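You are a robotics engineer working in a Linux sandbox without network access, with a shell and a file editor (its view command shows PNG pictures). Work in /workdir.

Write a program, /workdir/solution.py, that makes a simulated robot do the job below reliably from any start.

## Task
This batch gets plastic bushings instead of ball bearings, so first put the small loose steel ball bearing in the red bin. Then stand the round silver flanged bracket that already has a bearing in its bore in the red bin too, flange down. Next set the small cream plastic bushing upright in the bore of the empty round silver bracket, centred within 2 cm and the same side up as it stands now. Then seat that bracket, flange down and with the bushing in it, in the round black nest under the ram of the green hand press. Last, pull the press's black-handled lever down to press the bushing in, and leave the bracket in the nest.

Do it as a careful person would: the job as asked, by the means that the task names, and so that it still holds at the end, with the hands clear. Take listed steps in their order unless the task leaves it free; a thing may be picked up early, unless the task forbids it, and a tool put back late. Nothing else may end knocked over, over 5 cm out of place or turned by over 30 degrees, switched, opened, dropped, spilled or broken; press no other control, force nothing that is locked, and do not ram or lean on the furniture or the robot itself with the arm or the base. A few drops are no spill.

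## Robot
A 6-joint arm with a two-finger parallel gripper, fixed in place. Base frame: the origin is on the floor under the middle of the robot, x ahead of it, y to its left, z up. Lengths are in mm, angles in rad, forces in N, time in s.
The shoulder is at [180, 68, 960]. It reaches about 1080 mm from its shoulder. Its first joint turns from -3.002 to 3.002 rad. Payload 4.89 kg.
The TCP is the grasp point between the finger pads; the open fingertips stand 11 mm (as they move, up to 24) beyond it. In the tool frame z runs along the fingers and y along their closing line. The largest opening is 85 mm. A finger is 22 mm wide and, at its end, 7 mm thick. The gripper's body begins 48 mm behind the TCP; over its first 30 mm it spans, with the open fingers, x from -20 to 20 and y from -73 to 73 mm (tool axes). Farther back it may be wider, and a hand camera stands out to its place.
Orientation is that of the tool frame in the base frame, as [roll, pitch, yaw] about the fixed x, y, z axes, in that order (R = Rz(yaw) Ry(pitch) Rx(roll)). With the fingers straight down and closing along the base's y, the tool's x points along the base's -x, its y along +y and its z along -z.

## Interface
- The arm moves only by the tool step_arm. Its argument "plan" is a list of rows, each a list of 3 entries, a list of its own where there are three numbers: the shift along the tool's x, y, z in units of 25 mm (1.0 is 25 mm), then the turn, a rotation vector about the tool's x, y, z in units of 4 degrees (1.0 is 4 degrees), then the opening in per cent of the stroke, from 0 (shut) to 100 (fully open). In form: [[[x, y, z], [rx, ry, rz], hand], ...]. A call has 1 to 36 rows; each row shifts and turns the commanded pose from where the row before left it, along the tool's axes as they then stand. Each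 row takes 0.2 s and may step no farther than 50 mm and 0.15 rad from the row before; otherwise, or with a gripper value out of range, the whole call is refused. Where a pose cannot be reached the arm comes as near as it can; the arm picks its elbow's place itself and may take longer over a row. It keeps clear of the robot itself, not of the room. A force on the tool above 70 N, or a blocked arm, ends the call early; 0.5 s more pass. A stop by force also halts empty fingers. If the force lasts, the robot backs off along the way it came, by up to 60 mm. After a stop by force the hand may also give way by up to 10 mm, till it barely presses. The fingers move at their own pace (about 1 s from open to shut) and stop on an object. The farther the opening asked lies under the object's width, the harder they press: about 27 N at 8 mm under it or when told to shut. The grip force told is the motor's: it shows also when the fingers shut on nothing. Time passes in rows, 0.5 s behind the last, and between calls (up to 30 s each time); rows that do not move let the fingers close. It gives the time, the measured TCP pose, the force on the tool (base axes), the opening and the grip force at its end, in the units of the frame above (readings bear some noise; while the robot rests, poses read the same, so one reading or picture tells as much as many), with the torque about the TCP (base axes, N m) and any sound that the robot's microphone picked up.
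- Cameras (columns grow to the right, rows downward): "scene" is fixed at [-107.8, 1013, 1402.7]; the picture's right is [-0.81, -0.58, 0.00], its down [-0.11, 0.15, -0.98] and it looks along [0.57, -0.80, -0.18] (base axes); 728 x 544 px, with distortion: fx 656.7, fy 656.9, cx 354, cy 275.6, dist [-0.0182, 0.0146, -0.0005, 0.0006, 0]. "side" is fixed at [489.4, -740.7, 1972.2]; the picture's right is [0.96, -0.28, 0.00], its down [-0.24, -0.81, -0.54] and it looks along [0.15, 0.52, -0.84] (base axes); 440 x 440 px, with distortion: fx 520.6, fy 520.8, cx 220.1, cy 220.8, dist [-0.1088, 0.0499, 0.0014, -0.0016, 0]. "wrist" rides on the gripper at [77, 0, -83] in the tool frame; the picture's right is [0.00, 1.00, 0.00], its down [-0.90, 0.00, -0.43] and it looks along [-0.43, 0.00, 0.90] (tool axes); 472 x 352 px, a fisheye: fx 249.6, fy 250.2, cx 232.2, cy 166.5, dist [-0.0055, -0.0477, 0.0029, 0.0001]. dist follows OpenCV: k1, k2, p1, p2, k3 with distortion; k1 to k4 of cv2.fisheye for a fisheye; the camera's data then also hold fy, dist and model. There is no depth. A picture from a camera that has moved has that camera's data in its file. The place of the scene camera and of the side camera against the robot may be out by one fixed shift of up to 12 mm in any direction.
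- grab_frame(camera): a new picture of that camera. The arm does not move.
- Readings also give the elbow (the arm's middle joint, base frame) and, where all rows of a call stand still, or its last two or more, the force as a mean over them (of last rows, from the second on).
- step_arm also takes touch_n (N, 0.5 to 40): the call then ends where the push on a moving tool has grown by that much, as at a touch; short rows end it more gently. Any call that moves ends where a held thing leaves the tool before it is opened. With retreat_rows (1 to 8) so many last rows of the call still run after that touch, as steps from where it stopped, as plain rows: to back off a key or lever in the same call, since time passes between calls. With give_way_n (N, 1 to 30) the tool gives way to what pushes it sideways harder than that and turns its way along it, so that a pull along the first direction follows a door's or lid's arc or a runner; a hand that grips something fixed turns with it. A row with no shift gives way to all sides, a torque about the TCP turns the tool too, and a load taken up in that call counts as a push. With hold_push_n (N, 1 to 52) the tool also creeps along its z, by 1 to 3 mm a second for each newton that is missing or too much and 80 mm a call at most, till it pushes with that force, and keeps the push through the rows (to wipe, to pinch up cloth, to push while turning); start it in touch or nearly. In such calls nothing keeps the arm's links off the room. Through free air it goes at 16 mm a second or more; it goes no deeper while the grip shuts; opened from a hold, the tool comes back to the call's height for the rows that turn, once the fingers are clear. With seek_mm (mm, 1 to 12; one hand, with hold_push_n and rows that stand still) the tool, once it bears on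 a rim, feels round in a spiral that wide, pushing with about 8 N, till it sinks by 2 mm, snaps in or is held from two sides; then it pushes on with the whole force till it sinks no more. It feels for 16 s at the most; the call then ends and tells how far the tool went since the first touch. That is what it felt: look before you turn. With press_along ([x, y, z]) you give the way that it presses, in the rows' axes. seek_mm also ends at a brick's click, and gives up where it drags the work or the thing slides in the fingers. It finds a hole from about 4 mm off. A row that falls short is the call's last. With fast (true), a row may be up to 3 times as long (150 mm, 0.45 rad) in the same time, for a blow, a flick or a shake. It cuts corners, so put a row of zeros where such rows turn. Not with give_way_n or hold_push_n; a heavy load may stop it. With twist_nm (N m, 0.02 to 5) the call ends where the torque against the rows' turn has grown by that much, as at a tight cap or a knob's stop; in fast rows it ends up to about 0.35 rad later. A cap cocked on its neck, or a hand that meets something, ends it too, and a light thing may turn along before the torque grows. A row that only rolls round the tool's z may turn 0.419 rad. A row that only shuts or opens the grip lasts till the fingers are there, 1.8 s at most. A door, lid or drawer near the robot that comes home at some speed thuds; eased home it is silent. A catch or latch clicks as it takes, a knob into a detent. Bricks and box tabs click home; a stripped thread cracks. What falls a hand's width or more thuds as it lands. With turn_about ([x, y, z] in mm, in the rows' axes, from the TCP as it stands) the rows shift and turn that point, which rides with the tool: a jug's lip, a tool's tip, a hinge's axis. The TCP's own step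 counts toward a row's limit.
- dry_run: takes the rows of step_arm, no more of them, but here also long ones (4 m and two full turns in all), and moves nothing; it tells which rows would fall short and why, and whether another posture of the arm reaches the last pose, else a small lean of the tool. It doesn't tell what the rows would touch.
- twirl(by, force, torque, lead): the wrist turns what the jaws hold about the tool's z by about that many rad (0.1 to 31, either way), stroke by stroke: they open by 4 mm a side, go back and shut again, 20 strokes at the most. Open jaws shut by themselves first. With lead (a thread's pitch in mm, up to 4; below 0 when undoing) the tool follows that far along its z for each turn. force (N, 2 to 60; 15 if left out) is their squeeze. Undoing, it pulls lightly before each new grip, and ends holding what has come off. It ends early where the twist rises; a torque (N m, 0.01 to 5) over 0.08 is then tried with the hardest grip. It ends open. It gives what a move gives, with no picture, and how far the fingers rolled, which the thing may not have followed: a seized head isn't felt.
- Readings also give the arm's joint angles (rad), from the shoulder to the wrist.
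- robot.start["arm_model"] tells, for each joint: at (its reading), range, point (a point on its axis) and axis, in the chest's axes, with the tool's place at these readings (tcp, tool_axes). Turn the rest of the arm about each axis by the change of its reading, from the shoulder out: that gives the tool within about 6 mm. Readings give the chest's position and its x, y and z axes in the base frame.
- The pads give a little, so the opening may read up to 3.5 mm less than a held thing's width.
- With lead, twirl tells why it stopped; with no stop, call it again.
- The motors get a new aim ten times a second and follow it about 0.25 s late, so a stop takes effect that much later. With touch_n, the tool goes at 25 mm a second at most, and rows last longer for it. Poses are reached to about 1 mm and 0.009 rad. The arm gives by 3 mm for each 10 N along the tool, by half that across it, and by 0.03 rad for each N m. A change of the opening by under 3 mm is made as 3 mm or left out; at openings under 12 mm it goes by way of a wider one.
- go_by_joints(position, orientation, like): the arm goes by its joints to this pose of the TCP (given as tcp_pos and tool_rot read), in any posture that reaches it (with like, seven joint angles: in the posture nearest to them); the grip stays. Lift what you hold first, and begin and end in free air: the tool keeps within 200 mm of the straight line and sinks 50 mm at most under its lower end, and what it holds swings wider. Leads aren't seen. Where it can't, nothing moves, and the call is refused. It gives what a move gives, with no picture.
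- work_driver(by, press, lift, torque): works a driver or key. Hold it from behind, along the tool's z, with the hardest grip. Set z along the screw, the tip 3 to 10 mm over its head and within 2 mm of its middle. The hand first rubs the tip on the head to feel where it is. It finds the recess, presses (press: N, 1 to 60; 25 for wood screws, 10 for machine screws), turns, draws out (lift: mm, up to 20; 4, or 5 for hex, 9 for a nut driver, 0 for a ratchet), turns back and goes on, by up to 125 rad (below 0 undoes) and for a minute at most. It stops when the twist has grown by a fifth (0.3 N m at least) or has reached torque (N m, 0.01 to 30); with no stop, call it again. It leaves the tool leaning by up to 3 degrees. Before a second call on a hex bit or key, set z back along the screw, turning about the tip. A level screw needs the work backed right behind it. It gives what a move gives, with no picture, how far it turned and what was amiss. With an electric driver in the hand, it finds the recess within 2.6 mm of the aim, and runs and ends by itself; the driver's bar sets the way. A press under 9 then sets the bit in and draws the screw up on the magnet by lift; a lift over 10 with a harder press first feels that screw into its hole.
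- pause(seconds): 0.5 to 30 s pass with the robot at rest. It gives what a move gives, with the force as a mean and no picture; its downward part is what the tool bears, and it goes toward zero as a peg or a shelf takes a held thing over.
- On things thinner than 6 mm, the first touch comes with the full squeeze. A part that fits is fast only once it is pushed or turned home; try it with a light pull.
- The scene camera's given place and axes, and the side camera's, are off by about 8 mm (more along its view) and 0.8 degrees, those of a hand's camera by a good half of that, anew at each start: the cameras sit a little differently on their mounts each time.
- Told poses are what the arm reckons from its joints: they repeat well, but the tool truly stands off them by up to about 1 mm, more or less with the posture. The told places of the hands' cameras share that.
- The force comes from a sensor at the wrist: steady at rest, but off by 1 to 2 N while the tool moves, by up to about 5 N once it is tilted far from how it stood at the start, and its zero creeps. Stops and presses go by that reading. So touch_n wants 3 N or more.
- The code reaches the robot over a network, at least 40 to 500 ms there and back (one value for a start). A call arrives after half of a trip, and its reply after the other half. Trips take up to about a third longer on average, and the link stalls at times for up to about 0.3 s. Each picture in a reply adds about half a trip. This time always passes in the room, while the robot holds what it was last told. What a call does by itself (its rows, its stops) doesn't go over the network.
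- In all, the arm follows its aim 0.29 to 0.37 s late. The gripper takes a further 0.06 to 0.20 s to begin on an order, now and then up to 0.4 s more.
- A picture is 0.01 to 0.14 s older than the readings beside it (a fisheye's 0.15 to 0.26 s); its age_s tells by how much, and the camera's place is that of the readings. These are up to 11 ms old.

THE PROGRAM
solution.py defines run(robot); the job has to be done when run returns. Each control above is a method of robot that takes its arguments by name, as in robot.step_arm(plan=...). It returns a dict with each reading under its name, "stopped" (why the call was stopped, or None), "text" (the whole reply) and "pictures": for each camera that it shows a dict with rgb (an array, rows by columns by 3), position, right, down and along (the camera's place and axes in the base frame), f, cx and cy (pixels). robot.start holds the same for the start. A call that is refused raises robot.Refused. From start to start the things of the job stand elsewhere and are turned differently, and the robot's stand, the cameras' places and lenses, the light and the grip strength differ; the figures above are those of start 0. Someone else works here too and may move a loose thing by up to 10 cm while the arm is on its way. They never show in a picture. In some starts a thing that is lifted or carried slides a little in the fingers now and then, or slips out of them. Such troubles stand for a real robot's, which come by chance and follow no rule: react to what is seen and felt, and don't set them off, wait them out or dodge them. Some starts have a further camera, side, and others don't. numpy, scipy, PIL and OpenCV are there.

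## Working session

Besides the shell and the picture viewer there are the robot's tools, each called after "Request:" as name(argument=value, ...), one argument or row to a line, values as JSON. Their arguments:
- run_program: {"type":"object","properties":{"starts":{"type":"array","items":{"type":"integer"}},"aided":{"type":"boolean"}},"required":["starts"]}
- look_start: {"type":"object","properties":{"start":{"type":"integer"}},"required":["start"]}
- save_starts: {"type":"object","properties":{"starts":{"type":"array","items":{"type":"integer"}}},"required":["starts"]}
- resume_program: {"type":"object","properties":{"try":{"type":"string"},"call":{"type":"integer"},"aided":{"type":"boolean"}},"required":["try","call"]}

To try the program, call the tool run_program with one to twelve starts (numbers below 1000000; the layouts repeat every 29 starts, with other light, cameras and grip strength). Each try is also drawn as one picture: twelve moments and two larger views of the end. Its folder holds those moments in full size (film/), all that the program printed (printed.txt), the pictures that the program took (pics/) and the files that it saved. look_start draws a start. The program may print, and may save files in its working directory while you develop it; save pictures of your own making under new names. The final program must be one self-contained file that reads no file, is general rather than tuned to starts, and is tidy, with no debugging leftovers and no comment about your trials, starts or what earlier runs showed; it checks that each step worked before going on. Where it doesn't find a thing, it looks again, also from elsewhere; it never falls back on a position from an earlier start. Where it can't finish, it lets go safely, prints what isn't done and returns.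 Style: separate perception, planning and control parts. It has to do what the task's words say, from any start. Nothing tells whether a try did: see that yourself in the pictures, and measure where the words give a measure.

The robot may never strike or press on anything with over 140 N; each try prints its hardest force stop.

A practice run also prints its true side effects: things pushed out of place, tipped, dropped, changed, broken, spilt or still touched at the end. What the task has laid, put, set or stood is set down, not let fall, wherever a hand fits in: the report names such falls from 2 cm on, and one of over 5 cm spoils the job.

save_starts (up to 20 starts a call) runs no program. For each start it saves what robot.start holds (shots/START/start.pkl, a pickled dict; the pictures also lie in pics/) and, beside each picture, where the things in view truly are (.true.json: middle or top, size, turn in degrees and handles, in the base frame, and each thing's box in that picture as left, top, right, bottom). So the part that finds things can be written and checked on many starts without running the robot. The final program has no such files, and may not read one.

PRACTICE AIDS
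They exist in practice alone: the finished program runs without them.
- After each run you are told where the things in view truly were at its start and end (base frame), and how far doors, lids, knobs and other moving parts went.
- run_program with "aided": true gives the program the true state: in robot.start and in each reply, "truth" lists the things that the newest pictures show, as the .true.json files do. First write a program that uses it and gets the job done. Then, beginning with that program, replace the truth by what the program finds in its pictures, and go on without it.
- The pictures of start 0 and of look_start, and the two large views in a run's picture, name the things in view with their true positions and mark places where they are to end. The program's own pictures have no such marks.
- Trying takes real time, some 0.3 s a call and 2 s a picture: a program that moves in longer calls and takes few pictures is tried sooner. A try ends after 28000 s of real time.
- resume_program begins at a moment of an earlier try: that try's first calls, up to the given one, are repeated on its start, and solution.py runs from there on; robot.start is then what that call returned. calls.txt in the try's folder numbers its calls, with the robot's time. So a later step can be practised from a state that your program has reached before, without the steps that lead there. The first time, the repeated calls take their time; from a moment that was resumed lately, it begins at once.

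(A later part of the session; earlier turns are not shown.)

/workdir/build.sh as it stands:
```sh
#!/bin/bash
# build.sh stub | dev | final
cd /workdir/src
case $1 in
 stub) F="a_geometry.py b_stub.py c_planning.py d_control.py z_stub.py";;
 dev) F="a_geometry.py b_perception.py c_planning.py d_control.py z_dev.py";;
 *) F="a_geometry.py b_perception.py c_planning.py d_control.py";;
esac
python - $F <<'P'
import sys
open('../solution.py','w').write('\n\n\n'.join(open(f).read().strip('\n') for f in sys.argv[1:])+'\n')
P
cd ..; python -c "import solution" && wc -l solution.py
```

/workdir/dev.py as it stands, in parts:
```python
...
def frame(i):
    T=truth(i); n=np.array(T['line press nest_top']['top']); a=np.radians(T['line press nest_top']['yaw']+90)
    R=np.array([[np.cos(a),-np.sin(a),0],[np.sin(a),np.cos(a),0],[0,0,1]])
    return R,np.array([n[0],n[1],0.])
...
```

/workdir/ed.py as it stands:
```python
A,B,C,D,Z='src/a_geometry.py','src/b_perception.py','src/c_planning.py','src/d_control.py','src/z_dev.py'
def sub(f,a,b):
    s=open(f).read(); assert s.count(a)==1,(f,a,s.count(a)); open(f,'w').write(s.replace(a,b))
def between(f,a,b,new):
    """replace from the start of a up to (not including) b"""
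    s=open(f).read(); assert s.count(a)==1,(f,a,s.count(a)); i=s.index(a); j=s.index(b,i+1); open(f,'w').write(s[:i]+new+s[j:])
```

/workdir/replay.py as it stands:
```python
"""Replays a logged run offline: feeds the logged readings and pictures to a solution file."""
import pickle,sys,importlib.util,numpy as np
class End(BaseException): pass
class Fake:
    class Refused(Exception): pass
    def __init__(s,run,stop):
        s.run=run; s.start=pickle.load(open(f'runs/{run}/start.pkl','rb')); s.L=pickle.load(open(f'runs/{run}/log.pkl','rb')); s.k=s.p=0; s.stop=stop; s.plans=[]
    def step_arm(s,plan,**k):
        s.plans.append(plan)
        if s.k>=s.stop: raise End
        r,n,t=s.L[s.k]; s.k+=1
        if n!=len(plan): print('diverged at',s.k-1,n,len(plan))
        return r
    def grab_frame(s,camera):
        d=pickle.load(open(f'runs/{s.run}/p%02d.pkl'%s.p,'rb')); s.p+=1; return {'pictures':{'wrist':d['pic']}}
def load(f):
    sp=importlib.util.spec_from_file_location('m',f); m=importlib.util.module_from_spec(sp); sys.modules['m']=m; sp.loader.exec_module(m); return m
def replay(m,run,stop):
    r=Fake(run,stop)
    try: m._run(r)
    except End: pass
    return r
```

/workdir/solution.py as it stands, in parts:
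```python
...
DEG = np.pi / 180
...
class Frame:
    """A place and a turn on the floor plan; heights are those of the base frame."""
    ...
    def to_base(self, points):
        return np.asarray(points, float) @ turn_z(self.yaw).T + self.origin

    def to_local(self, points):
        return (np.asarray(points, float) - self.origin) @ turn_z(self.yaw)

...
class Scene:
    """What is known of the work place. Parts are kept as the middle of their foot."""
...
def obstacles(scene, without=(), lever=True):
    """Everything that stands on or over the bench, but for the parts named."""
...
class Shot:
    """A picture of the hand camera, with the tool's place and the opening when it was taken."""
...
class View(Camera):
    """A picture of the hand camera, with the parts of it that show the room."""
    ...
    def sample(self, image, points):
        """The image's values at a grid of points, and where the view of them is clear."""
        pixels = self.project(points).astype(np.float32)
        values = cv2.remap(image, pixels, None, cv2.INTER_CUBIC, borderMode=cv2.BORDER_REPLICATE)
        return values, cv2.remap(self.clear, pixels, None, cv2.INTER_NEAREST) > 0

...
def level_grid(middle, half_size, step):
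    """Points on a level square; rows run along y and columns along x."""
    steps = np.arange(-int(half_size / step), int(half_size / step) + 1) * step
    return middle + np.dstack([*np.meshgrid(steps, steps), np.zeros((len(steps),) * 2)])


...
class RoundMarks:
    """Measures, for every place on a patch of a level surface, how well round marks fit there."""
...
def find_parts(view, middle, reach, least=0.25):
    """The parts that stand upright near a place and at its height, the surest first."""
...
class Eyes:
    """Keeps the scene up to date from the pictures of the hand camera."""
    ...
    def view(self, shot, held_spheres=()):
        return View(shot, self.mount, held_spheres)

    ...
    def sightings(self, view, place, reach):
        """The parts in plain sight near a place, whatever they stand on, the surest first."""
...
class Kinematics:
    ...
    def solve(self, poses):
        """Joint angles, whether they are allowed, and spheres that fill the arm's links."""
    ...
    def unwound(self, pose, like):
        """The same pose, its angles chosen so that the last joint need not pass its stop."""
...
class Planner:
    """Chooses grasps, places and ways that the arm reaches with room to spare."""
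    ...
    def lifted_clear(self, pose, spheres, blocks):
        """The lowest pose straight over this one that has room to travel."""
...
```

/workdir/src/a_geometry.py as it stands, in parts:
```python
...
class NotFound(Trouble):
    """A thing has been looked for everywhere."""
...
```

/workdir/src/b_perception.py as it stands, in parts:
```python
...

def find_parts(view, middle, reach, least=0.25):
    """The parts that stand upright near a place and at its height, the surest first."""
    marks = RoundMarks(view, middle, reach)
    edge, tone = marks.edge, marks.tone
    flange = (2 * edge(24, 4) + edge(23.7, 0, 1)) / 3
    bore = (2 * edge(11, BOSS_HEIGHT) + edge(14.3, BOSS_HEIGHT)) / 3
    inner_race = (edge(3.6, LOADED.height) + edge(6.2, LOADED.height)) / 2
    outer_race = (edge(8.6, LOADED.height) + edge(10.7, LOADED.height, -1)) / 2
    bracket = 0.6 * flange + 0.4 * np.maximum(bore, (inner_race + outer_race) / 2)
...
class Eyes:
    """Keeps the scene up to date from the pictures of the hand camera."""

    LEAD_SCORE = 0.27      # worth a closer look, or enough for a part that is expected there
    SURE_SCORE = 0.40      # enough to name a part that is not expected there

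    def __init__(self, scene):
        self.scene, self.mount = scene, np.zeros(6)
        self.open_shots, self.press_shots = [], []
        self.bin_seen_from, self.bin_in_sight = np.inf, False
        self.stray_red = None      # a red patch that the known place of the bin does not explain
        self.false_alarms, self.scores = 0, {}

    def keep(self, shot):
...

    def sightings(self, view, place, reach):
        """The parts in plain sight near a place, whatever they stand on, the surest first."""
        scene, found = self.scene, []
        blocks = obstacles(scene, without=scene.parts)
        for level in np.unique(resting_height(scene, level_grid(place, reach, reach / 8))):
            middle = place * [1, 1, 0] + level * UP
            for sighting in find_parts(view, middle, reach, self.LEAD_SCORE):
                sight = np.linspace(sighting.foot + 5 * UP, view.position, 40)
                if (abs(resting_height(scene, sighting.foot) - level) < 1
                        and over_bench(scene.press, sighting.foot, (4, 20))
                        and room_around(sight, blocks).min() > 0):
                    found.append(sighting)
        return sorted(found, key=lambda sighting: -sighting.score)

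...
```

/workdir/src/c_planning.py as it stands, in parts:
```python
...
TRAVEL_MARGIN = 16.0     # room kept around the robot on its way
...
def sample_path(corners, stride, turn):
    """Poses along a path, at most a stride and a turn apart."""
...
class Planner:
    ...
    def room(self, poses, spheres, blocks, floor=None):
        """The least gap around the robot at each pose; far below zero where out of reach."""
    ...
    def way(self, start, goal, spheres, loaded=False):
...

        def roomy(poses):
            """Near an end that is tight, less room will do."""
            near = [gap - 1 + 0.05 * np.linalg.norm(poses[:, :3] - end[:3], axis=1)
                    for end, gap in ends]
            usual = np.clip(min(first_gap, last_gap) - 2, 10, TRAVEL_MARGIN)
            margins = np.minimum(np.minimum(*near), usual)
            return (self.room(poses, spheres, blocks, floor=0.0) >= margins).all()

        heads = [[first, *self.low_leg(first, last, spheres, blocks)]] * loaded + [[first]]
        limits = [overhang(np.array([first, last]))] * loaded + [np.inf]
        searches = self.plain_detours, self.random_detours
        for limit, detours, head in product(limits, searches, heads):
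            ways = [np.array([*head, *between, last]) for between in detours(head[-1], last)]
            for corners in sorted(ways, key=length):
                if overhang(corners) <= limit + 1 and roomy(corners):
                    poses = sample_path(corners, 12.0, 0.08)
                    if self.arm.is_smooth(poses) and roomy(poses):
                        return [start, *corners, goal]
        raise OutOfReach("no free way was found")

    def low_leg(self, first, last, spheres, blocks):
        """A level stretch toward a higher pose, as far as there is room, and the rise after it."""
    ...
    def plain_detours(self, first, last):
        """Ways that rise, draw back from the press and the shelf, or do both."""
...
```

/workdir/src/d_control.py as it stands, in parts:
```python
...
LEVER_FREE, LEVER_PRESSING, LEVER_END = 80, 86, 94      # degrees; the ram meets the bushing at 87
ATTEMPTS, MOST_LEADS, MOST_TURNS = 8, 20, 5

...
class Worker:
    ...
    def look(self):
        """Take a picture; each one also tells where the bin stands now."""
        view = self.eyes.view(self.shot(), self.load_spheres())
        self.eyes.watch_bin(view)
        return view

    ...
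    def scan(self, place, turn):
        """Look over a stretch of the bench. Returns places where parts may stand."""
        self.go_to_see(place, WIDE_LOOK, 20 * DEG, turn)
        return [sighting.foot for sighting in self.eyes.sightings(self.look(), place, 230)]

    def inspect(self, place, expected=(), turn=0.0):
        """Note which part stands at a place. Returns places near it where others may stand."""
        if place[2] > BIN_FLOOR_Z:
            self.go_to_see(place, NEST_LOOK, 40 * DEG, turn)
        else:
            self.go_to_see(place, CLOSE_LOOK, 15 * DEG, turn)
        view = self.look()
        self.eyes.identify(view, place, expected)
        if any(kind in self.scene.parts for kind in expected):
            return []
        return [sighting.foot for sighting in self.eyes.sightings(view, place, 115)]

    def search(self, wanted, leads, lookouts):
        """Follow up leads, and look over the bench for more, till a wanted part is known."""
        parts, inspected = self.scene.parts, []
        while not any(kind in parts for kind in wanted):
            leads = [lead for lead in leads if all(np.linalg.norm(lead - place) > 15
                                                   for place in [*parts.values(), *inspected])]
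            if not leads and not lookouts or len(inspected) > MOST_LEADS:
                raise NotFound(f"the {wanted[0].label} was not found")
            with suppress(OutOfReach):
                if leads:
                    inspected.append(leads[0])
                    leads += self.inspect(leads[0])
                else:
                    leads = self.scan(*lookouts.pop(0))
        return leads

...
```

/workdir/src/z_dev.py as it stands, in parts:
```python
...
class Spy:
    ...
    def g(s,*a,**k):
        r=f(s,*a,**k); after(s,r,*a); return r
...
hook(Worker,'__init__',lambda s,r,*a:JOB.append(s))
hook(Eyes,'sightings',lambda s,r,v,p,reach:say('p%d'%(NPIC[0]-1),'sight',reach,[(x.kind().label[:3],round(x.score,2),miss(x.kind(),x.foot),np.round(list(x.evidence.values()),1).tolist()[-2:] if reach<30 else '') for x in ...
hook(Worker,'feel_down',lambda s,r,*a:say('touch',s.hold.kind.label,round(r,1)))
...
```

View /workdir/v/a.png

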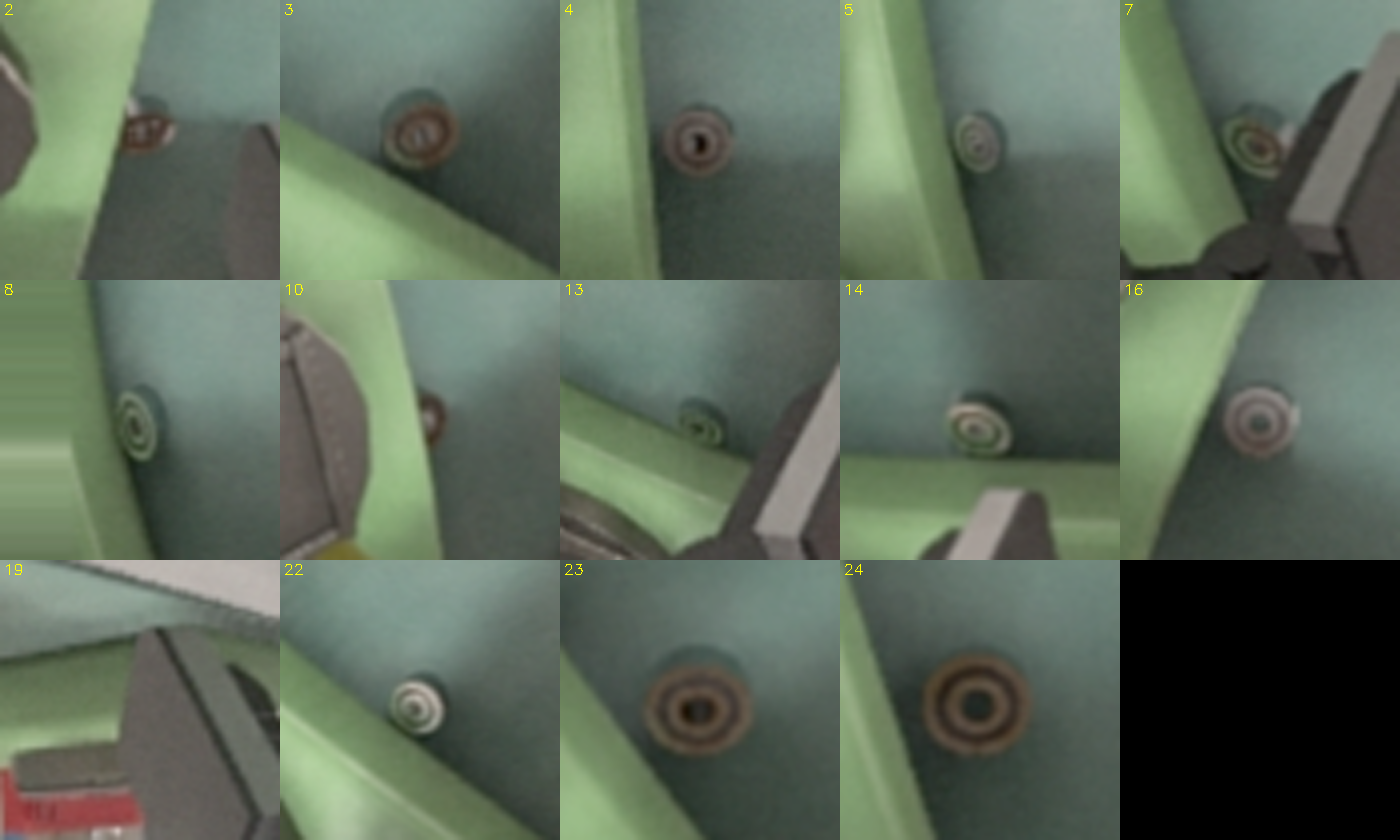

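```bash
cd /workdir && cat > t_scan.py <<'E'
import pickle,glob,sys,dev,time,numpy as np,solution as S
from solution import *
cv2.setNumThreads(1)
DIV=[130]
def init(self,view,middle,reach):
    self.view=view; self.step=max(0.4*np.linalg.norm(middle-view.position)/view.focal[0],0.4,reach/DIV[0])
    self.grid=level_grid(middle,reach+30,self.step); self.toward=np.arctan2(*(view.position-middle)[1::-1]); self.layers={}
RoundMarks.__init__=init
N=['ball bearing','loaded bearing bracket','drive coupling','bearing bracket']; out=[]
for run in sorted(glob.glob('runs/02[47]_start*')+glob.glob('runs/01[5-8]_start*'))[int(sys.argv[1])::2]:
    n=int(run.split('start')[1]); R,o=dev.frame(n%29); T=Frame(o[0],o[1],np.arctan2(R[1,0],R[0,0])); cnt=0
    for f in sorted(glob.glob(run+'/p0*.pkl')):
        d=pickle.load(open(f,'rb'))
        if 'survey/scan' not in str(d['tag']) or 'used' not in d: continue
        place=T.to_base([70,(150,340,530)[cnt],750]); cnt+=1
        v=View(Shot(d['pic'],d['position'],d['axes'],d['width']),d['used']); e=Eyes(Scene(press=T)); tr={k:np.array(d['truth'][k]['centre']) for k in N if k in d['truth']}
        if 'red reject bin' in d['truth']: b=d['truth']['red reject bin']; e.scene.bin=Frame(*b['centre'][:2],b['yaw']*DEG)
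        e.LEAD_SCORE=0.2
        for div in (130,190,260):
            DIV[0]=div; t=time.time(); ss=e.sightings(v,place,230); t=time.time()-t
            hit={k:max([s.score for s in ss if np.linalg.norm((s.foot-c)[:2])<8],default=0) for k,c in tr.items()}
            false=[s.score for s in ss if all(np.linalg.norm((s.foot-c)[:2])>15 for c in tr.values())]
            out.append((run,cnt,div,t,hit,false))
        if cnt==3: break
pickle.dump(out,open(f'v/scan{sys.argv[1]}.pkl','wb'))
E
time (OMP_NUM_THREADS=1 python t_scan.py 0 & OMP_NUM_THREADS=1 python t_scan.py 1; wait)
cat > t_scan2.py <<'E'
import pickle,numpy as np
o=pickle.load(open('v/scan0.pkl','rb'))+pickle.load(open('v/scan1.pkl','rb'))
N=['ball bearing','loaded bearing bracket','drive coupling','bearing bracket']; runs=sorted({x[0] for x in o}); print(len(runs))
for div in sorted({x[2] for x in o}):
    X=[x for x in o if x[2]==div]; f=np.array([s for x in X for s in x[5]])
    print(div,'time %.1f'%np.mean([x[3] for x in X]),'false per run >.2,.24,.27,.33:',[round((f>t).sum()/len(runs),2) for t in(.2,.24,.27,.33)])
    for k in N: print('  ',k,np.sort([max(x[4].get(k,0) for x in X if x[0]==r) for r in runs])[[0,1,2,3,4,6,8,10,len(runs)//2]].round(2))
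E
python t_scan2.py
```

```text
Still running in the background as job /tmp/bash_jobs.1000/2933e6d56359 (pid 9927).
```

```bash
cat /tmp/bash_jobs.1000/2933e6d56359/stdout /tmp/bash_jobs.1000/2933e6d56359/stderr
```

```text
57
130 time 1.5 false per run >.2,.24,.27,.33: [np.float64(7.18), np.float64(2.02), np.float64(0.84), np.float64(0.16)]
   ball bearing [0.23 0.24 0.25 0.27 0.28 0.31 0.34 0.36 0.52]
   loaded bearing bracket [0.   0.   0.4  0.45 0.46 0.49 0.5  0.51 0.6 ]
   drive coupling [0.43 0.44 0.46 0.5  0.55 0.57 0.59 0.6  0.67]
   bearing bracket [0.54 0.55 0.56 0.57 0.57 0.57 0.58 0.59 0.63]
190 time 2.7 false per run >.2,.24,.27,.33: [np.float64(8.33), np.float64(2.33), np.float64(0.95), np.float64(0.28)]
   ball bearing [0.24 0.25 0.25 0.28 0.3  0.33 0.36 0.36 0.56]
   loaded bearing bracket [0.   0.   0.39 0.45 0.47 0.5  0.51 0.53 0.63]
   drive coupling [0.46 0.47 0.48 0.5  0.55 0.59 0.6  0.62 0.68]
   bearing bracket [0.56 0.56 0.59 0.6  0.6  0.62 0.62 0.62 0.67]
260 time 5.4 false per run >.2,.24,.27,.33: [np.float64(9.16), np.float64(2.47), np.float64(1.11), np.float64(0.37)]
   ball bearing [0.24 0.25 0.25 0.28 0.31 0.35 0.36 0.37 0.58]
   loaded bearing bracket [0.   0.   0.4  0.45 0.47 0.5  0.51 0.53 0.65]
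   drive coupling [0.46 0.48 0.51 0.53 0.55 0.59 0.61 0.61 0.69]
   bearing bracket [0.57 0.59 0.6  0.62 0.63 0.63 0.64 0.64 0.7 ]

real	13m58.833s
user	25m41.790s
sys	1m8.655s
```

```bash
cd /workdir && python - <<'E'
import pickle,glob,numpy as np,collections,dev
from solution import *
o=pickle.load(open('v/scan0.pkl','rb'))+pickle.load(open('v/scan1.pkl','rb'))
X=[x for x in o if x[2]==130]
for k in ('ball bearing','loaded bearing bracket'):
    r=sorted((round(max(x[4].get(k,0) for x in X if x[0]==run),2),run[5:],int(run.split('start')[1])%29) for run in {x[0] for x in X}); print(k,r[:7])
c=[]
for run in sorted(glob.glob('runs/0[12]*_start*/log.pkl')):
    L=pickle.load(open(run,'rb'))
    if not L or 'where' not in L[0][0]: continue
    s=sum(1 for r,n,t in L if r['where'].startswith('survey') and r['where'].endswith('shot/send') and 'scan' in r['where']); i=sum(1 for r,n,t in L if r['where'].startswith('survey') and r['where'].endswith('shot/send') and 'inspect' in r['where'])
    if s: c.append((s,i,run[5:-8],int(run.split('start')[1][:-8])%29))
print(len(c),sorted(c)[::-1][:10], collections.Counter(x[1] for x in c))
R,o=dev.frame(228%29); T=Frame(o[0],o[1],np.arctan2(R[1,0],R[0,0]))
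for k in (4,14,16):
    d=pickle.load(open('runs/027_start228/p%02d.pkl'%k,'rb')); v=View(Shot(d['pic'],d['position'],d['axes'],d['width']),d['used']); c=np.append(d['truth']['ball bearing']['centre'][:2],750.)
    for reach in (10,60,115,170,230):
        m=RoundMarks(v,c,reach); f=[x for x in find_parts(v,c,reach,0.1) if np.linalg.norm(x.foot-c)<8]
        val,clear=v.sample(v.light,m.grid); sy,sx=np.gradient(val,m.step)
        print(k,reach,round(m.step,2),[round(x.score,2) for x in f],'grain',np.median(np.hypot(sx,sy)[clear]).round(4))
E
```

```text
ball bearing [(0.23, '024_start223', 20), (0.24, '015_start112', 25), (0.25, '015_start116', 0), (0.27, '027_start225', 22), (0.28, '018_start145', 0), (0.28, '027_start228', 25), (0.31, '024_start212', 9)]
loaded bearing bracket [(0, '017_start132', 16), (0, '024_start219', 16), (0.4, '027_start230', 27), (0.45, '015_start122', 6), (0.46, '027_start228', 25), (0.48, '018_start151', 6), (0.49, '015_start112', 25)]
86 [(19, 6, '015_start112', 25), (16, 4, '027_start228', 25), (7, 7, '012_start20', 20), (7, 5, '024_start223', 20), (7, 5, '015_start116', 0), (4, 6, '024_start219', 16), (4, 4, '023_start161', 16), (4, 4, '013_start16', 16), (3, 7, '024_start221', 18), (3, 6, '018_start150', 5)] Counter({4: 62, 5: 17, 6: 5, 7: 2})
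4 10 0.53 [0.38] grain 0.0155
4 60 0.53 [0.4] grain 0.0127
4 115 0.88 [0.35] grain 0.0124
4 170 1.31 [0.31] grain 0.0118
4 230 1.77 [0.27] grain 0.0111
14 10 0.53 [0.32] grain 0.0151
14 60 0.53 [0.35] grain 0.0105
14 115 0.88 [0.32] grain 0.0112
14 170 1.31 [0.29] grain 0.0105
14 230 1.77 [0.3] grain 0.0095
16 10 0.52 [0.36] grain 0.0155
16 60 0.52 [0.37] grain 0.012
16 115 0.88 [0.35] grain 0.0117
16 170 1.31 [0.31] grain 0.0114
16 230 1.77 [0.27] grain 0.0111
```

```bash
cd /workdir && cat > t_tmp.py <<'E'
import replay,pickle,numpy as np,time
np.set_printoptions(suppress=True,precision=1,linewidth=170)
m=replay.load('runs/027_start226/solution.py'); W=m.Planner.way; calls=[]
def way(s,a,b,sp,loaded=False):
    t=time.time()
    try: r=W(s,a,b,sp,loaded)
    except m.OutOfReach as e: calls.append((s,a,b,sp,loaded,None,time.time()-t,pickle.loads(pickle.dumps(s.scene)))); raise
    calls.append((s,a,b,sp,loaded,r,time.time()-t,pickle.loads(pickle.dumps(s.scene)))); return r
m.Planner.way=way
replay.replay(m,'027_start226',53)
for s,a,b,sp,l,r,t,sc in calls[-2:]:
    P=sc.press; f=lambda p:np.r_[P.to_local(p[:3]),(p[3]-P.yaw)/m.DEG,p[4:]/m.DEG]
    print('from',f(a),'to',f(s.arm.unwound(b,a)),l,round(t,1)); 
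    bl=m.obstacles(sc); print(' ends',[(f(x),round(g,1)) for x,g in (s.lifted_clear(p,sp,bl) for p in (a,s.arm.unwound(b,a)))], s.arm.solve(np.array([a,b]))[0])
    if r is not None:
        for p in r: print('   ',f(p))
print('bin',P.to_local(sc.bin.origin),(sc.bin.yaw-P.yaw)/m.DEG)
E
python t_tmp.py; grep -l "no free way" runs/0*/printed.txt
```

```text
Trying to stand the loaded bracket in the bin: no free way was found.
from [175.1 186.4 793.8 -39.6   8.    0. ] to [176.8 341.4 881.4 -20.8   8.    0. ] True 2.5
 ends [(array([175.1, 186.4, 801.8, -39.6,   8. ,   0. ]), np.float64(19.0)), (array([176.8, 341.4, 881.4, -20.8,   8. ,   0. ]), np.float64(19.0))] [[0.5 1.1 0.8 2.1 1.6 0.4]
 [0.6 1.  0.8 1.9 1.6 0.2]]
from [175.1 186.4 793.8 -39.6   8.    0. ] to [176.8 341.4 881.4 -20.8   8.    0. ] True 2.2
 ends [(array([175.1, 186.4, 801.8, -39.6,   8. ,   0. ]), np.float64(19.0)), (array([176.8, 341.4, 881.4, -20.8,   8. ,   0. ]), np.float64(19.0))] [[0.5 1.1 0.8 2.1 1.6 0.4]
 [0.6 1.  0.8 1.9 1.6 0.2]]
    [175.1 186.4 793.8 -39.6   8.    0. ]
    [175.1 186.4 801.8 -39.6   8.    0. ]
    [-21.4 220.5 963.6 -41.7   8.    0. ]
    [162.3 387.2 851.9 -52.1   8.    0. ]
    [176.8 341.4 881.4 -20.8   8.    0. ]
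    [176.8 341.4 881.4 -20.8   8.    0. ]
bin [160.8 358.    0. ] 99.1650067481253
runs/020_start153/printed.txt
runs/027_start226/printed.txt
```

```bash
cd /workdir && cat >> t_tmp.py <<'E'
first,last=(s.lifted_clear(p,sp,bl)[0] for p in (a,s.arm.unwound(b,a)))
res=[]
for head in ([first,*s.low_leg(first,last,sp,bl)],[first]):
    for bt in s.plain_detours(head[-1],last):
        c=np.array([*head,*bt,last]); ps=m.sample_path(c,12.,.08); g=s.room(ps,sp,bl,floor=0.0); k=g.argmin(); 
        res.append((round(g.min(),1),len(head),f(ps[k]),[f(x)[:3] for x in bt],int(np.argmin([s.room(ps[k],sp,x[None],floor=0.0)[0] for x in bl]))))
for r in sorted(res,key=lambda r:-r[0])[:8]: print(r)
print(res[0]); print([ (i,P.to_local(x[:3]).round()) for i,x in enumerate(bl)])
E
python t_tmp.py | tail -10
```

```text
(np.float64(15.3), 1, array([175.1, 186.4, 835. , -39.6,   8. ,   0. ]), [array([175.1, 186.4, 835. ]), array([ 40. , 186.4, 835. ]), array([ 40. , 341.4, 881.4]), array([176.8, 341.4, 881.4])], 7)
(np.float64(15.3), 1, array([175.1, 186.4, 835. , -39.6,   8. ,   0. ]), [array([175.1, 186.4, 835. ]), array([-20. , 186.4, 835. ]), array([-20. , 341.4, 881.4]), array([176.8, 341.4, 881.4])], 7)
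(np.float64(15.3), 1, array([175.1, 186.4, 835. , -39.6,   8. ,   0. ]), [array([175.1, 186.4, 835. ]), array([-62. , 186.4, 835. ]), array([-62. , 341.4, 881.4]), array([176.8, 341.4, 881.4])], 7)
(np.float64(15.3), 1, array([175.1, 186.4, 835. , -39.6,   8. ,   0. ]), [array([175.1, 186.4, 835. ]), array([-120. ,  186.4,  835. ]), array([-120. ,  341.4,  881.4]), array([176.8, 341.4, 881.4])], 7)
(np.float64(15.3), 1, array([175.1, 186.4, 835. , -39.6,   8. ,   0. ]), [array([175.1, 186.4, 835. ]), array([-200. ,  186.4,  835. ]), array([-200. ,  341.4,  881.4]), array([176.8, 341.4, 881.4])], 7)
(np.float64(15.3), 1, array([175.1, 186.4, 835. , -39.6,   8. ,   0. ]), [array([175.1, 186.4, 835. ]), array([-280. ,  186.4,  835. ]), array([-280. ,  341.4,  881.4]), array([176.8, 341.4, 881.4])], 7)
(np.float64(15.3), 1, array([175.1, 186.4, 835. , -39.6,   8. ,   0. ]), [array([175.1, 186.4, 835. ]), array([-280. ,  186.4,  835. ]), array([176.8, 341.4, 881.4])], 7)
(np.float64(15.2), 3, array([175.1, 186.4, 881.4, -39.6,   8. ,   0. ]), [], 7)
(np.float64(15.2), 3, array([175.1, 186.4, 881.4, -39.6,   8. ,   0. ]), [], 7)
[(0, array([ 40.,  -0., 768.])), (1, array([-62., -62., 790.])), (2, array([-62.,  62., 790.])), (3, array([  0.,   0., 792.])), (4, array([106.,  -0., 814.])), (5, array([ 106.,   -0., 1029.])), (6, array([   0.,    0., 1026.])), (7, array([  60.,    0., 1101.])), (8, array([  30.,  -50., 1100.])), (9, array([ 508.,  153., 1268.])), (10, array([ 507.,  732., 1224.])), (11, array([ 508., -428., 1224.])), (12, array([ 540.,  145., 1389.])), (13, array([ 183.,  688., 1000.])), (14, array([ 183., -382., 1000.])), (15, array([623., 250., 775.])), (16, array([  40.,  -55., 1155.])), (17, array([  58.,  -55., 1255.])), (18, array([  74.,  -55., 1353.])), (19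, array([ 91., 347., 788.])), (20, array([230., 369., 788.])), (21, array([145., 457., 788.])), (22, array([177., 259., 788.])), (23, array([  10., -244.,  798.])), (24, array([ 62., 146., 754.])), (25, array([ 62., 146., 758.])), (26, array([ 46., 479., 754.])), (27, array([ 46., 479., 758.])), (28, array([138., 377., 758.])), (29, array([138., 377., 758.]))]
```

```bash
cd /workdir && python - <<'E'
from ed import *
sub(C,'''        def roomy(poses):
            """Near an end that is tight, less room will do."""
            near = [gap - 1 + 0.05 * np.linalg.norm(poses[:, :3] - end[:3], axis=1)
                    for end, gap in ends]
            usual = np.clip(min(first_gap, last_gap) - 2, 10, TRAVEL_MARGIN)
            margins = np.minimum(np.minimum(*near), usual)
''','''        def roomy(poses, margin):
            """Near an end that is tight, less room will do."""
            near = [gap - 1 + 0.05 * np.linalg.norm(poses[:, :3] - end[:3], axis=1)
                    for end, gap in ends]
            margins = np.minimum(np.minimum(*near), margin)
''')
sub(C,'''        searches = self.plain_detours, self.random_detours
        for limit, detours, head in product(limits, searches, heads):
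''','''        usual, least = np.clip(min(first_gap, last_gap) - 2, 10, [TRAVEL_MARGIN, 12])
        searches = zip([self.plain_detours] * 2 + [self.random_detours], (usual, least, least))
        for limit, (detours, margin), head in product(limits, searches, heads):
''')
sub(C,'and roomy(corners):','and roomy(corners, margin):')
sub(C,'and roomy(poses):','and roomy(poses, margin):')

sub(B,'''    LEAD_SCORE = 0.27      # worth a closer look, or enough for a part that is expected there
    SURE_SCORE = 0.40      # enough to name a part that is not expected there
''','''    FAINT_SCORE = 0.215      # worth a closer look, if seen from afar
    FAIR_SCORE = 0.27        # enough for a part that is expected there
    SURE_SCORE = 0.40        # enough to name a part that is not expected there
''')
sub(B,'def sightings(self, view, place, reach):','def sightings(self, view, place, reach, least=FAIR_SCORE):')
sub(B,'find_parts(view, middle, reach, self.LEAD_SCORE)','find_parts(view, middle, reach, least)')
sub(B,'def find_parts(view, middle, reach, least=0.25):','def find_parts(view, middle, reach, least):')
sub(D,'''Returns places where parts may stand."""''','''Returns leads: sightings of what may be parts."""''')
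sub(D,'return [sighting.foot for sighting in self.eyes.sightings(self.look(), place, 230)]','return self.eyes.sightings(self.look(), place, 230, Eyes.FAINT_SCORE)')
sub(D,'Returns places near it where others may stand.','Returns leads to others near it.')
sub(D,'return [sighting.foot for sighting in self.eyes.sightings(view, place, 115)]','return self.eyes.sightings(view, place, 115)')
between(D,'''        """Follow up leads, and''','''                else:
                    leads = self.scan''','''        """Follow up leads, the best first, and look out for more till a wanted part is known."""
        parts, inspected = self.scene.parts, []
        while not any(kind in parts for kind in wanted):
            leads = [lead for lead in leads if all(np.linalg.norm(lead.foot - place) > 15
                                                   for place in [*parts.values(), *inspected])]
            if not leads and not lookouts or len(inspected) > MOST_LEADS:
                raise NotFound(f"the {wanted[0].label} was not found")
            with suppress(OutOfReach):
                if leads:
                    inspected.append(max(leads, key=lambda lead: lead.score).foot)
                    leads += self.inspect(inspected[-1])
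''')
sub(D,'ATTEMPTS, MOST_LEADS, MOST_TURNS = 8, 20, 5','ATTEMPTS, MOST_LEADS, MOST_TURNS = 8, 36, 5')
sub(Z,"lambda s,r,v,p,reach:","lambda s,r,v,p,reach,*a:")
E
./build.sh dev; awk 'length>100' src/[a-d]_[gpc]*.py; cat t_plan.py | head -50
```

```text
2100 solution.py
import dev,time,sys,pickle
for f in ('a_geometry','b_perception','c_planning'): exec(compile(open(f'src/{f}.py').read(),f,'exec'))
np.set_printoptions(suppress=True,precision=2,linewidth=170)
def scene_of(i):
    T=dev.truth(i); R,o=dev.frame(i); s=Scene(); s.press=Frame(o[0],o[1],np.arctan2(R[1,0],R[0,0]))
    b=T['red reject bin']; s.bin=Frame(*b['centre'][:2],b['yaw']*DEG); s.tape=Frame(*s.press.to_base([30,-200 if i%29==16 else -170,0])[:2],0)
    for k,n in zip(KINDS,('ball bearing','loaded bearing bracket','drive coupling','bearing bracket')): s.parts[k]=np.array([*T[n]['centre'][:2],750.])
    return s
if __name__=='__main__':
    for i in eval(sys.argv[1]):
        t0=time.time(); st=dev.load(i); s=scene_of(i); P=Planner(Kinematics(st),s); cur=make_pose(st['tcp_pos'],0); out=[]; TL=np.array([0,15,30,45])*DEG
        def d(p,k):
            if p is None: raise Trouble('no grasp '+k.label)
            return '(t%d g%d)'%(round(p[4]/DEG),P.room(p,hand_spheres(k.opening),obstacles(s,(k,EMPTY) if k is BUSHING else (k,)))[0])
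        def go(p,h=None,extra=(),o=42):
            global cur
            sp=np.vstack([hand_spheres(28),h.spheres()]) if h else hand_spheres(o)
            w=P.way(cur,p,sp,bool(h)); L=np.linalg.norm(np.diff(w,axis=0)[:,:3],axis=1).sum()-np.linalg.norm(cur[:3]-p[:3])
            if h: out.append('w%d^%d_%d'%(L,np.array(w)[:,2].max()-750,np.linalg.norm((w[2]-w[1])[:2]))+('!OFF' if not over_bench(s.press,np.array(w)[2:-1,:3],(-10,0)).all() else ''))
            elif L>200: out.append('e%d'%L)
            cur=w[-1]
        def see(p,dist,slope,turn=0,o=42):
            v=P.viewpoint(p,dist,hand_spheres(o),TL,slope*DEG,turn*DEG); go(v,o=o); e=v[:3]+tool_axes(v)@HAND_CAMERA-p; sl=np.arccos(e[2]/dist)/DEG
            if abs(sl-slope)>16: out.append('s%d/%d'%(sl,slope))
        try:
            go(P.overview(),o=85); N=s.press.to_base([0,0,NEST_Z]); see(N,270,40,o=85); see(N,270,35,-60,o=85)
            for p,t in P.lookouts()[:3]: see(p,330,20,o=85)
            for k in KINDS: see(s.parts[k],205,15,o=85)
            for k in (BEARING,LOADED):
                g=P.grasp(k,P.bin_places); out.append(d(g,k)); go(shifted(g,SAFE_HEIGHT*UP)); cur=shifted(cur,(14-SAFE_HEIGHT)*UP); h=Hold(k,g[4],tool_axes(g).T@(s.parts.pop(k)-g[:3])); out+=["OFFMID"]*bool(np.linalg.norm(h.in_hand-planned_hold(k,g[4],0).in_hand)>1)
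                p=P.choose(*P.bin_places(h),cur); go(shifted(p,SAFE_HEIGHT*UP),h,bin_leeway(s)); s.parts[k]=p[:3]+tool_axes(p)@h.in_hand; out.append(d(p,k)); see(s.parts[k],205,15)
            k=BUSHING; g=P.grasp(k,P.bore_places); out.append(d(g,k)); go(shifted(g,SAFE_HEIGHT*UP)); cur=shifted(cur,(14-SAFE_HEIGHT)*UP); h=Hold(k,g[4],tool_axes(g).T@(s.parts.pop(k)-g[:3])); out+=["OFFMID"]*bool(np.linalg.norm(h.in_hand-planned_hold(k,g[4],0).in_hand)>1)
            p=P.choose(*P.bore_places(h),cur); out.append(d(p,k)); go(shifted(p,HOVER*UP),h); s.parts[FITTED]=s.parts.pop(EMPTY)
            k=FITTED; g=P.grasp(k,tilts=[NEST_TILT]); out.append(d(g,k)); go(shifted(g,SAFE_HEIGHT*UP)); cur=shifted(cur,(14-SAFE_HEIGHT)*UP); h=Hold(k,g[4],tool_axes(g).T@(s.parts.pop(k)-g[:3])); out+=["OFFMID"]*bool(np.linalg.norm(h.in_hand-planned_hold(k,g[4],0).in_hand)>1)
            a=P.nest_approach(h); go(a[0],h); out.append('nest h%d g%d'%(wrap(a[1][3]-s.press.yaw)/DEG,P.room_along([a[0],shifted(a[1],NEST_HOVER*UP)],hand_spheres(42),obstacles(s)))); cur=a[2]+cur-a[0]; see(N,260,40)
            g=P.lever_grip(); arc=P.lever_arc(np.linspace(0,LEVER_TRAVEL,11),*g); go(backed_off(arc[0],75),o=56); see(N,260,40,o=56); go(P.overview())
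        except Trouble as e: out.append('TROUBLE '+str(e))
        print(i,' '.join(out),'%.0fs'%(time.time()-t0),flush=True)
```

```bash
cd /workdir && (OMP_NUM_THREADS=1 python t_plan.py "range(0,29,2)" > v/p0.txt & OMP_NUM_THREADS=1 python t_plan.py "range(1,29,2)" > v/p1.txt; wait); cat v/p0.txt v/p1.txt | sort -n | cut -c1-230
```

```text
0 (t0 g17) w67^126_0 (t0 g14) (t0 g32) w75^129_75 (t0 g16) (t0 g40) (t0 g60) w26^73_65 (t45 g23) w46^95_223 nest h-40 g10 6s
1 (t0 g14) w64^126_0 (t0 g14) (t15 g14) w353^131_0 (t15 g18) (t8 g60) (t8 g22) w25^75_110 (t45 g23) w115^95_41 nest h-40 g10 6s
2 (t0 g58) w77^126_135 (t0 g14) (t8 g52) w67^130_0 (t8 g15) (t0 g24) (t0 g60) w23^73_43 (t45 g23) w48^95_352 nest h-40 g10 6s
3 s39/15 (t0 g60) w72^126_44 (t0 g14) (t15 g35) w75^131_34 (t15 g18) (t8 g58) (t8 g23) w47^75_47 (t45 g23) w47^95_159 nest h-40 g10 5s
4 (t0 g15) w73^126_28 (t0 g14) (t0 g37) w76^129_51 (t0 g16) (t15 g37) (t15 g21) w26^75_289 (t45 g15) w41^95_26 nest h-40 g10 6s
5 (t0 g16) w106^126_0 (t0 g14) (t8 g34) w71^130_0 (t8 g17) (t0 g60) (t0 g16) w26^73_214 (t45 g17) w146^145_0 nest h-40 g10 6s
6 s44/15 (t0 g26) w72^126_44 (t0 g14) (t22 g7) w73^131_29 (t22 g15) (t0 g16) (t0 g60) w23^73_41 (t45 g23) w41^95_92 nest h-40 g10 5s
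7 (t0 g35) w66^126_0 (t0 g14) (t0 g60) w75^129_11 (t0 g16) (t8 g12) (t8 g27) w130^127_373 (t45 g23) w46^95_146 nest h-40 g10 5s
8 (t0 g33) w74^126_89 (t0 g14) (t15 g59) w71^131_0 (t15 g16) (t0 g60) (t0 g60) w25^73_124 (t45 g23) w47^95_225 nest h-40 g10 6s
9 (t0 g32) w70^126_0 (t0 g14) (t8 g33) w184^130_0 (t8 g15) (t0 g41) (t0 g21) w23^73_38 (t45 g23) w45^95_159 nest h-40 g10 6s
10 (t0 g15) w67^126_0 (t0 g14) (t0 g14) w74^129_42 (t0 g16) (t0 g17) (t0 g60) w80^73_0 (t45 g23) w43^95_111 nest h-40 g10 5s
11 s35/15 (t8 g23) w64^127_0 (t8 g14) (t22 g14) w68^131_0 (t22 g16) (t0 g40) (t0 g60) w24^73_67 (t45 g23) w48^95_368 nest h-40 g10 6s
12 s35/15 (t0 g41) w68^126_0 (t0 g14) (t22 g21) w69^131_0 (t22 g15) (t0 g60) (t0 g14) w68^73_177 (t45 g15) w37^95_58 nest h-40 g10 5s
13 (t8 g15) w69^127_0 (t8 g16) (t0 g43) w63^129_0 (t0 g16) (t0 g22) (t0 g45) w25^73_44 (t45 g23) w48^95_337 nest h-40 g10 6s
14 (t0 g17) w75^126_34 (t0 g14) (t15 g29) w76^131_72 (t15 g18) (t0 g14) (t0 g60) w25^73_145 (t45 g23) w44^95_148 nest h-40 g10 6s
15 (t8 g13) w65^127_0 (t8 g16) (t0 g52) w71^129_0 (t0 g16) (t0 g24) (t0 g60) w22^73_25 (t45 g23) w39^95_82 nest h-59 g9 6s
16 (t0 g29) w68^126_0 (t0 g14) (t8 g9) e276 w366^130_0!OFF (t8 g13) (t0 g60) (t0 g33) w25^73_101 (t45 g23) w46^95_203 nest h-40 g10 9s
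17 s35/15 s39/15 (t0 g6) w74^126_0 (t0 g14) (t-22 g13) w68^131_0 (t-22 g13) e324 (t0 g14) (t0 g60) w26^73_0 (t45 g23) w45^95_175 nest h-40 g10 5s
18 (t8 g60) w72^127_0 (t8 g12) (t8 g13) OFFMID w83^130_0 (t8 g7) (t0 g60) (t0 g60) w26^73_179 (t45 g23) w45^95_181 nest h-40 g10 6s
19 (t8 g60) w73^127_38 (t8 g14) (t15 g12) w97^131_0 (t15 g14) (t15 g60) (t15 g43) w26^75_205 (t45 g23) w46^95_191 nest h-40 g10 5s
20 (t0 g32) w61^126_0 (t0 g14) (t0 g27) w72^129_0 (t0 g16) (t0 g40) (t0 g15) w21^73_12 (t45 g19) w87^115_307 nest h-40 g10 5s
21 (t-15 g7) w56^128_0 (t-15 g17) (t0 g20) w64^129_0 (t0 g16) (t0 g60) (t0 g40) w70^73_96 (t45 g23) w45^95_151 nest h-40 g10 5s
22 (t15 g49) w72^128_0 (t15 g14) (t0 g40) w62^129_0 (t0 g16) (t0 g60) (t0 g60) w21^73_18 (t45 g23) w45^95_163 nest h-40 g10 5s
23 s35/15 (t0 g39) w73^126_9 (t0 g14) (t8 g12) w64^130_0 (t8 g18) (t8 g15) (t8 g28) w100^75_0 (t45 g23) w42^95_59 nest h-40 g10 5s
24 (t0 g14) w60^126_0 (t0 g14) (t-8 g40) w68^130_0 (t-8 g18) (t0 g60) (t0 g60) w25^73_96 (t45 g23) w48^95_343 nest h-40 g10 6s
25 s50/15 (t15 g6) OFFMID w72^128_0 (t15 g15) (t-22 g9) e369 w515^131_0 (t-22 g13) e313 (t0 g60) (t0 g58) w25^73_107 (t45 g23) w47^95_243 nest h-40 g10 5s
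26 (t0 g25) w71^126_23 (t0 g14) (t0 g59) w68^129_0 (t0 g16) (t0 g48) (t0 g60) w24^73_64 (t45 g23) w48^95_324 nest h-40 g10 5s
27 (t15 g38) w70^128_22 (t15 g11) (t-22 g60) w67^131_0 (t-22 g20) e433 s35/15 (t0 g60) (t0 g60) w22^73_23 (t45 g23) w47^95_277 nest h-40 g10 6s
28 (t0 g27) w61^126_0 (t0 g14) (t15 g13) w74^131_0 (t15 g16) s35/15 (t0 g60) (t0 g24) w23^73_49 (t45 g23) w47^95_237 nest h-40 g10 6s
```

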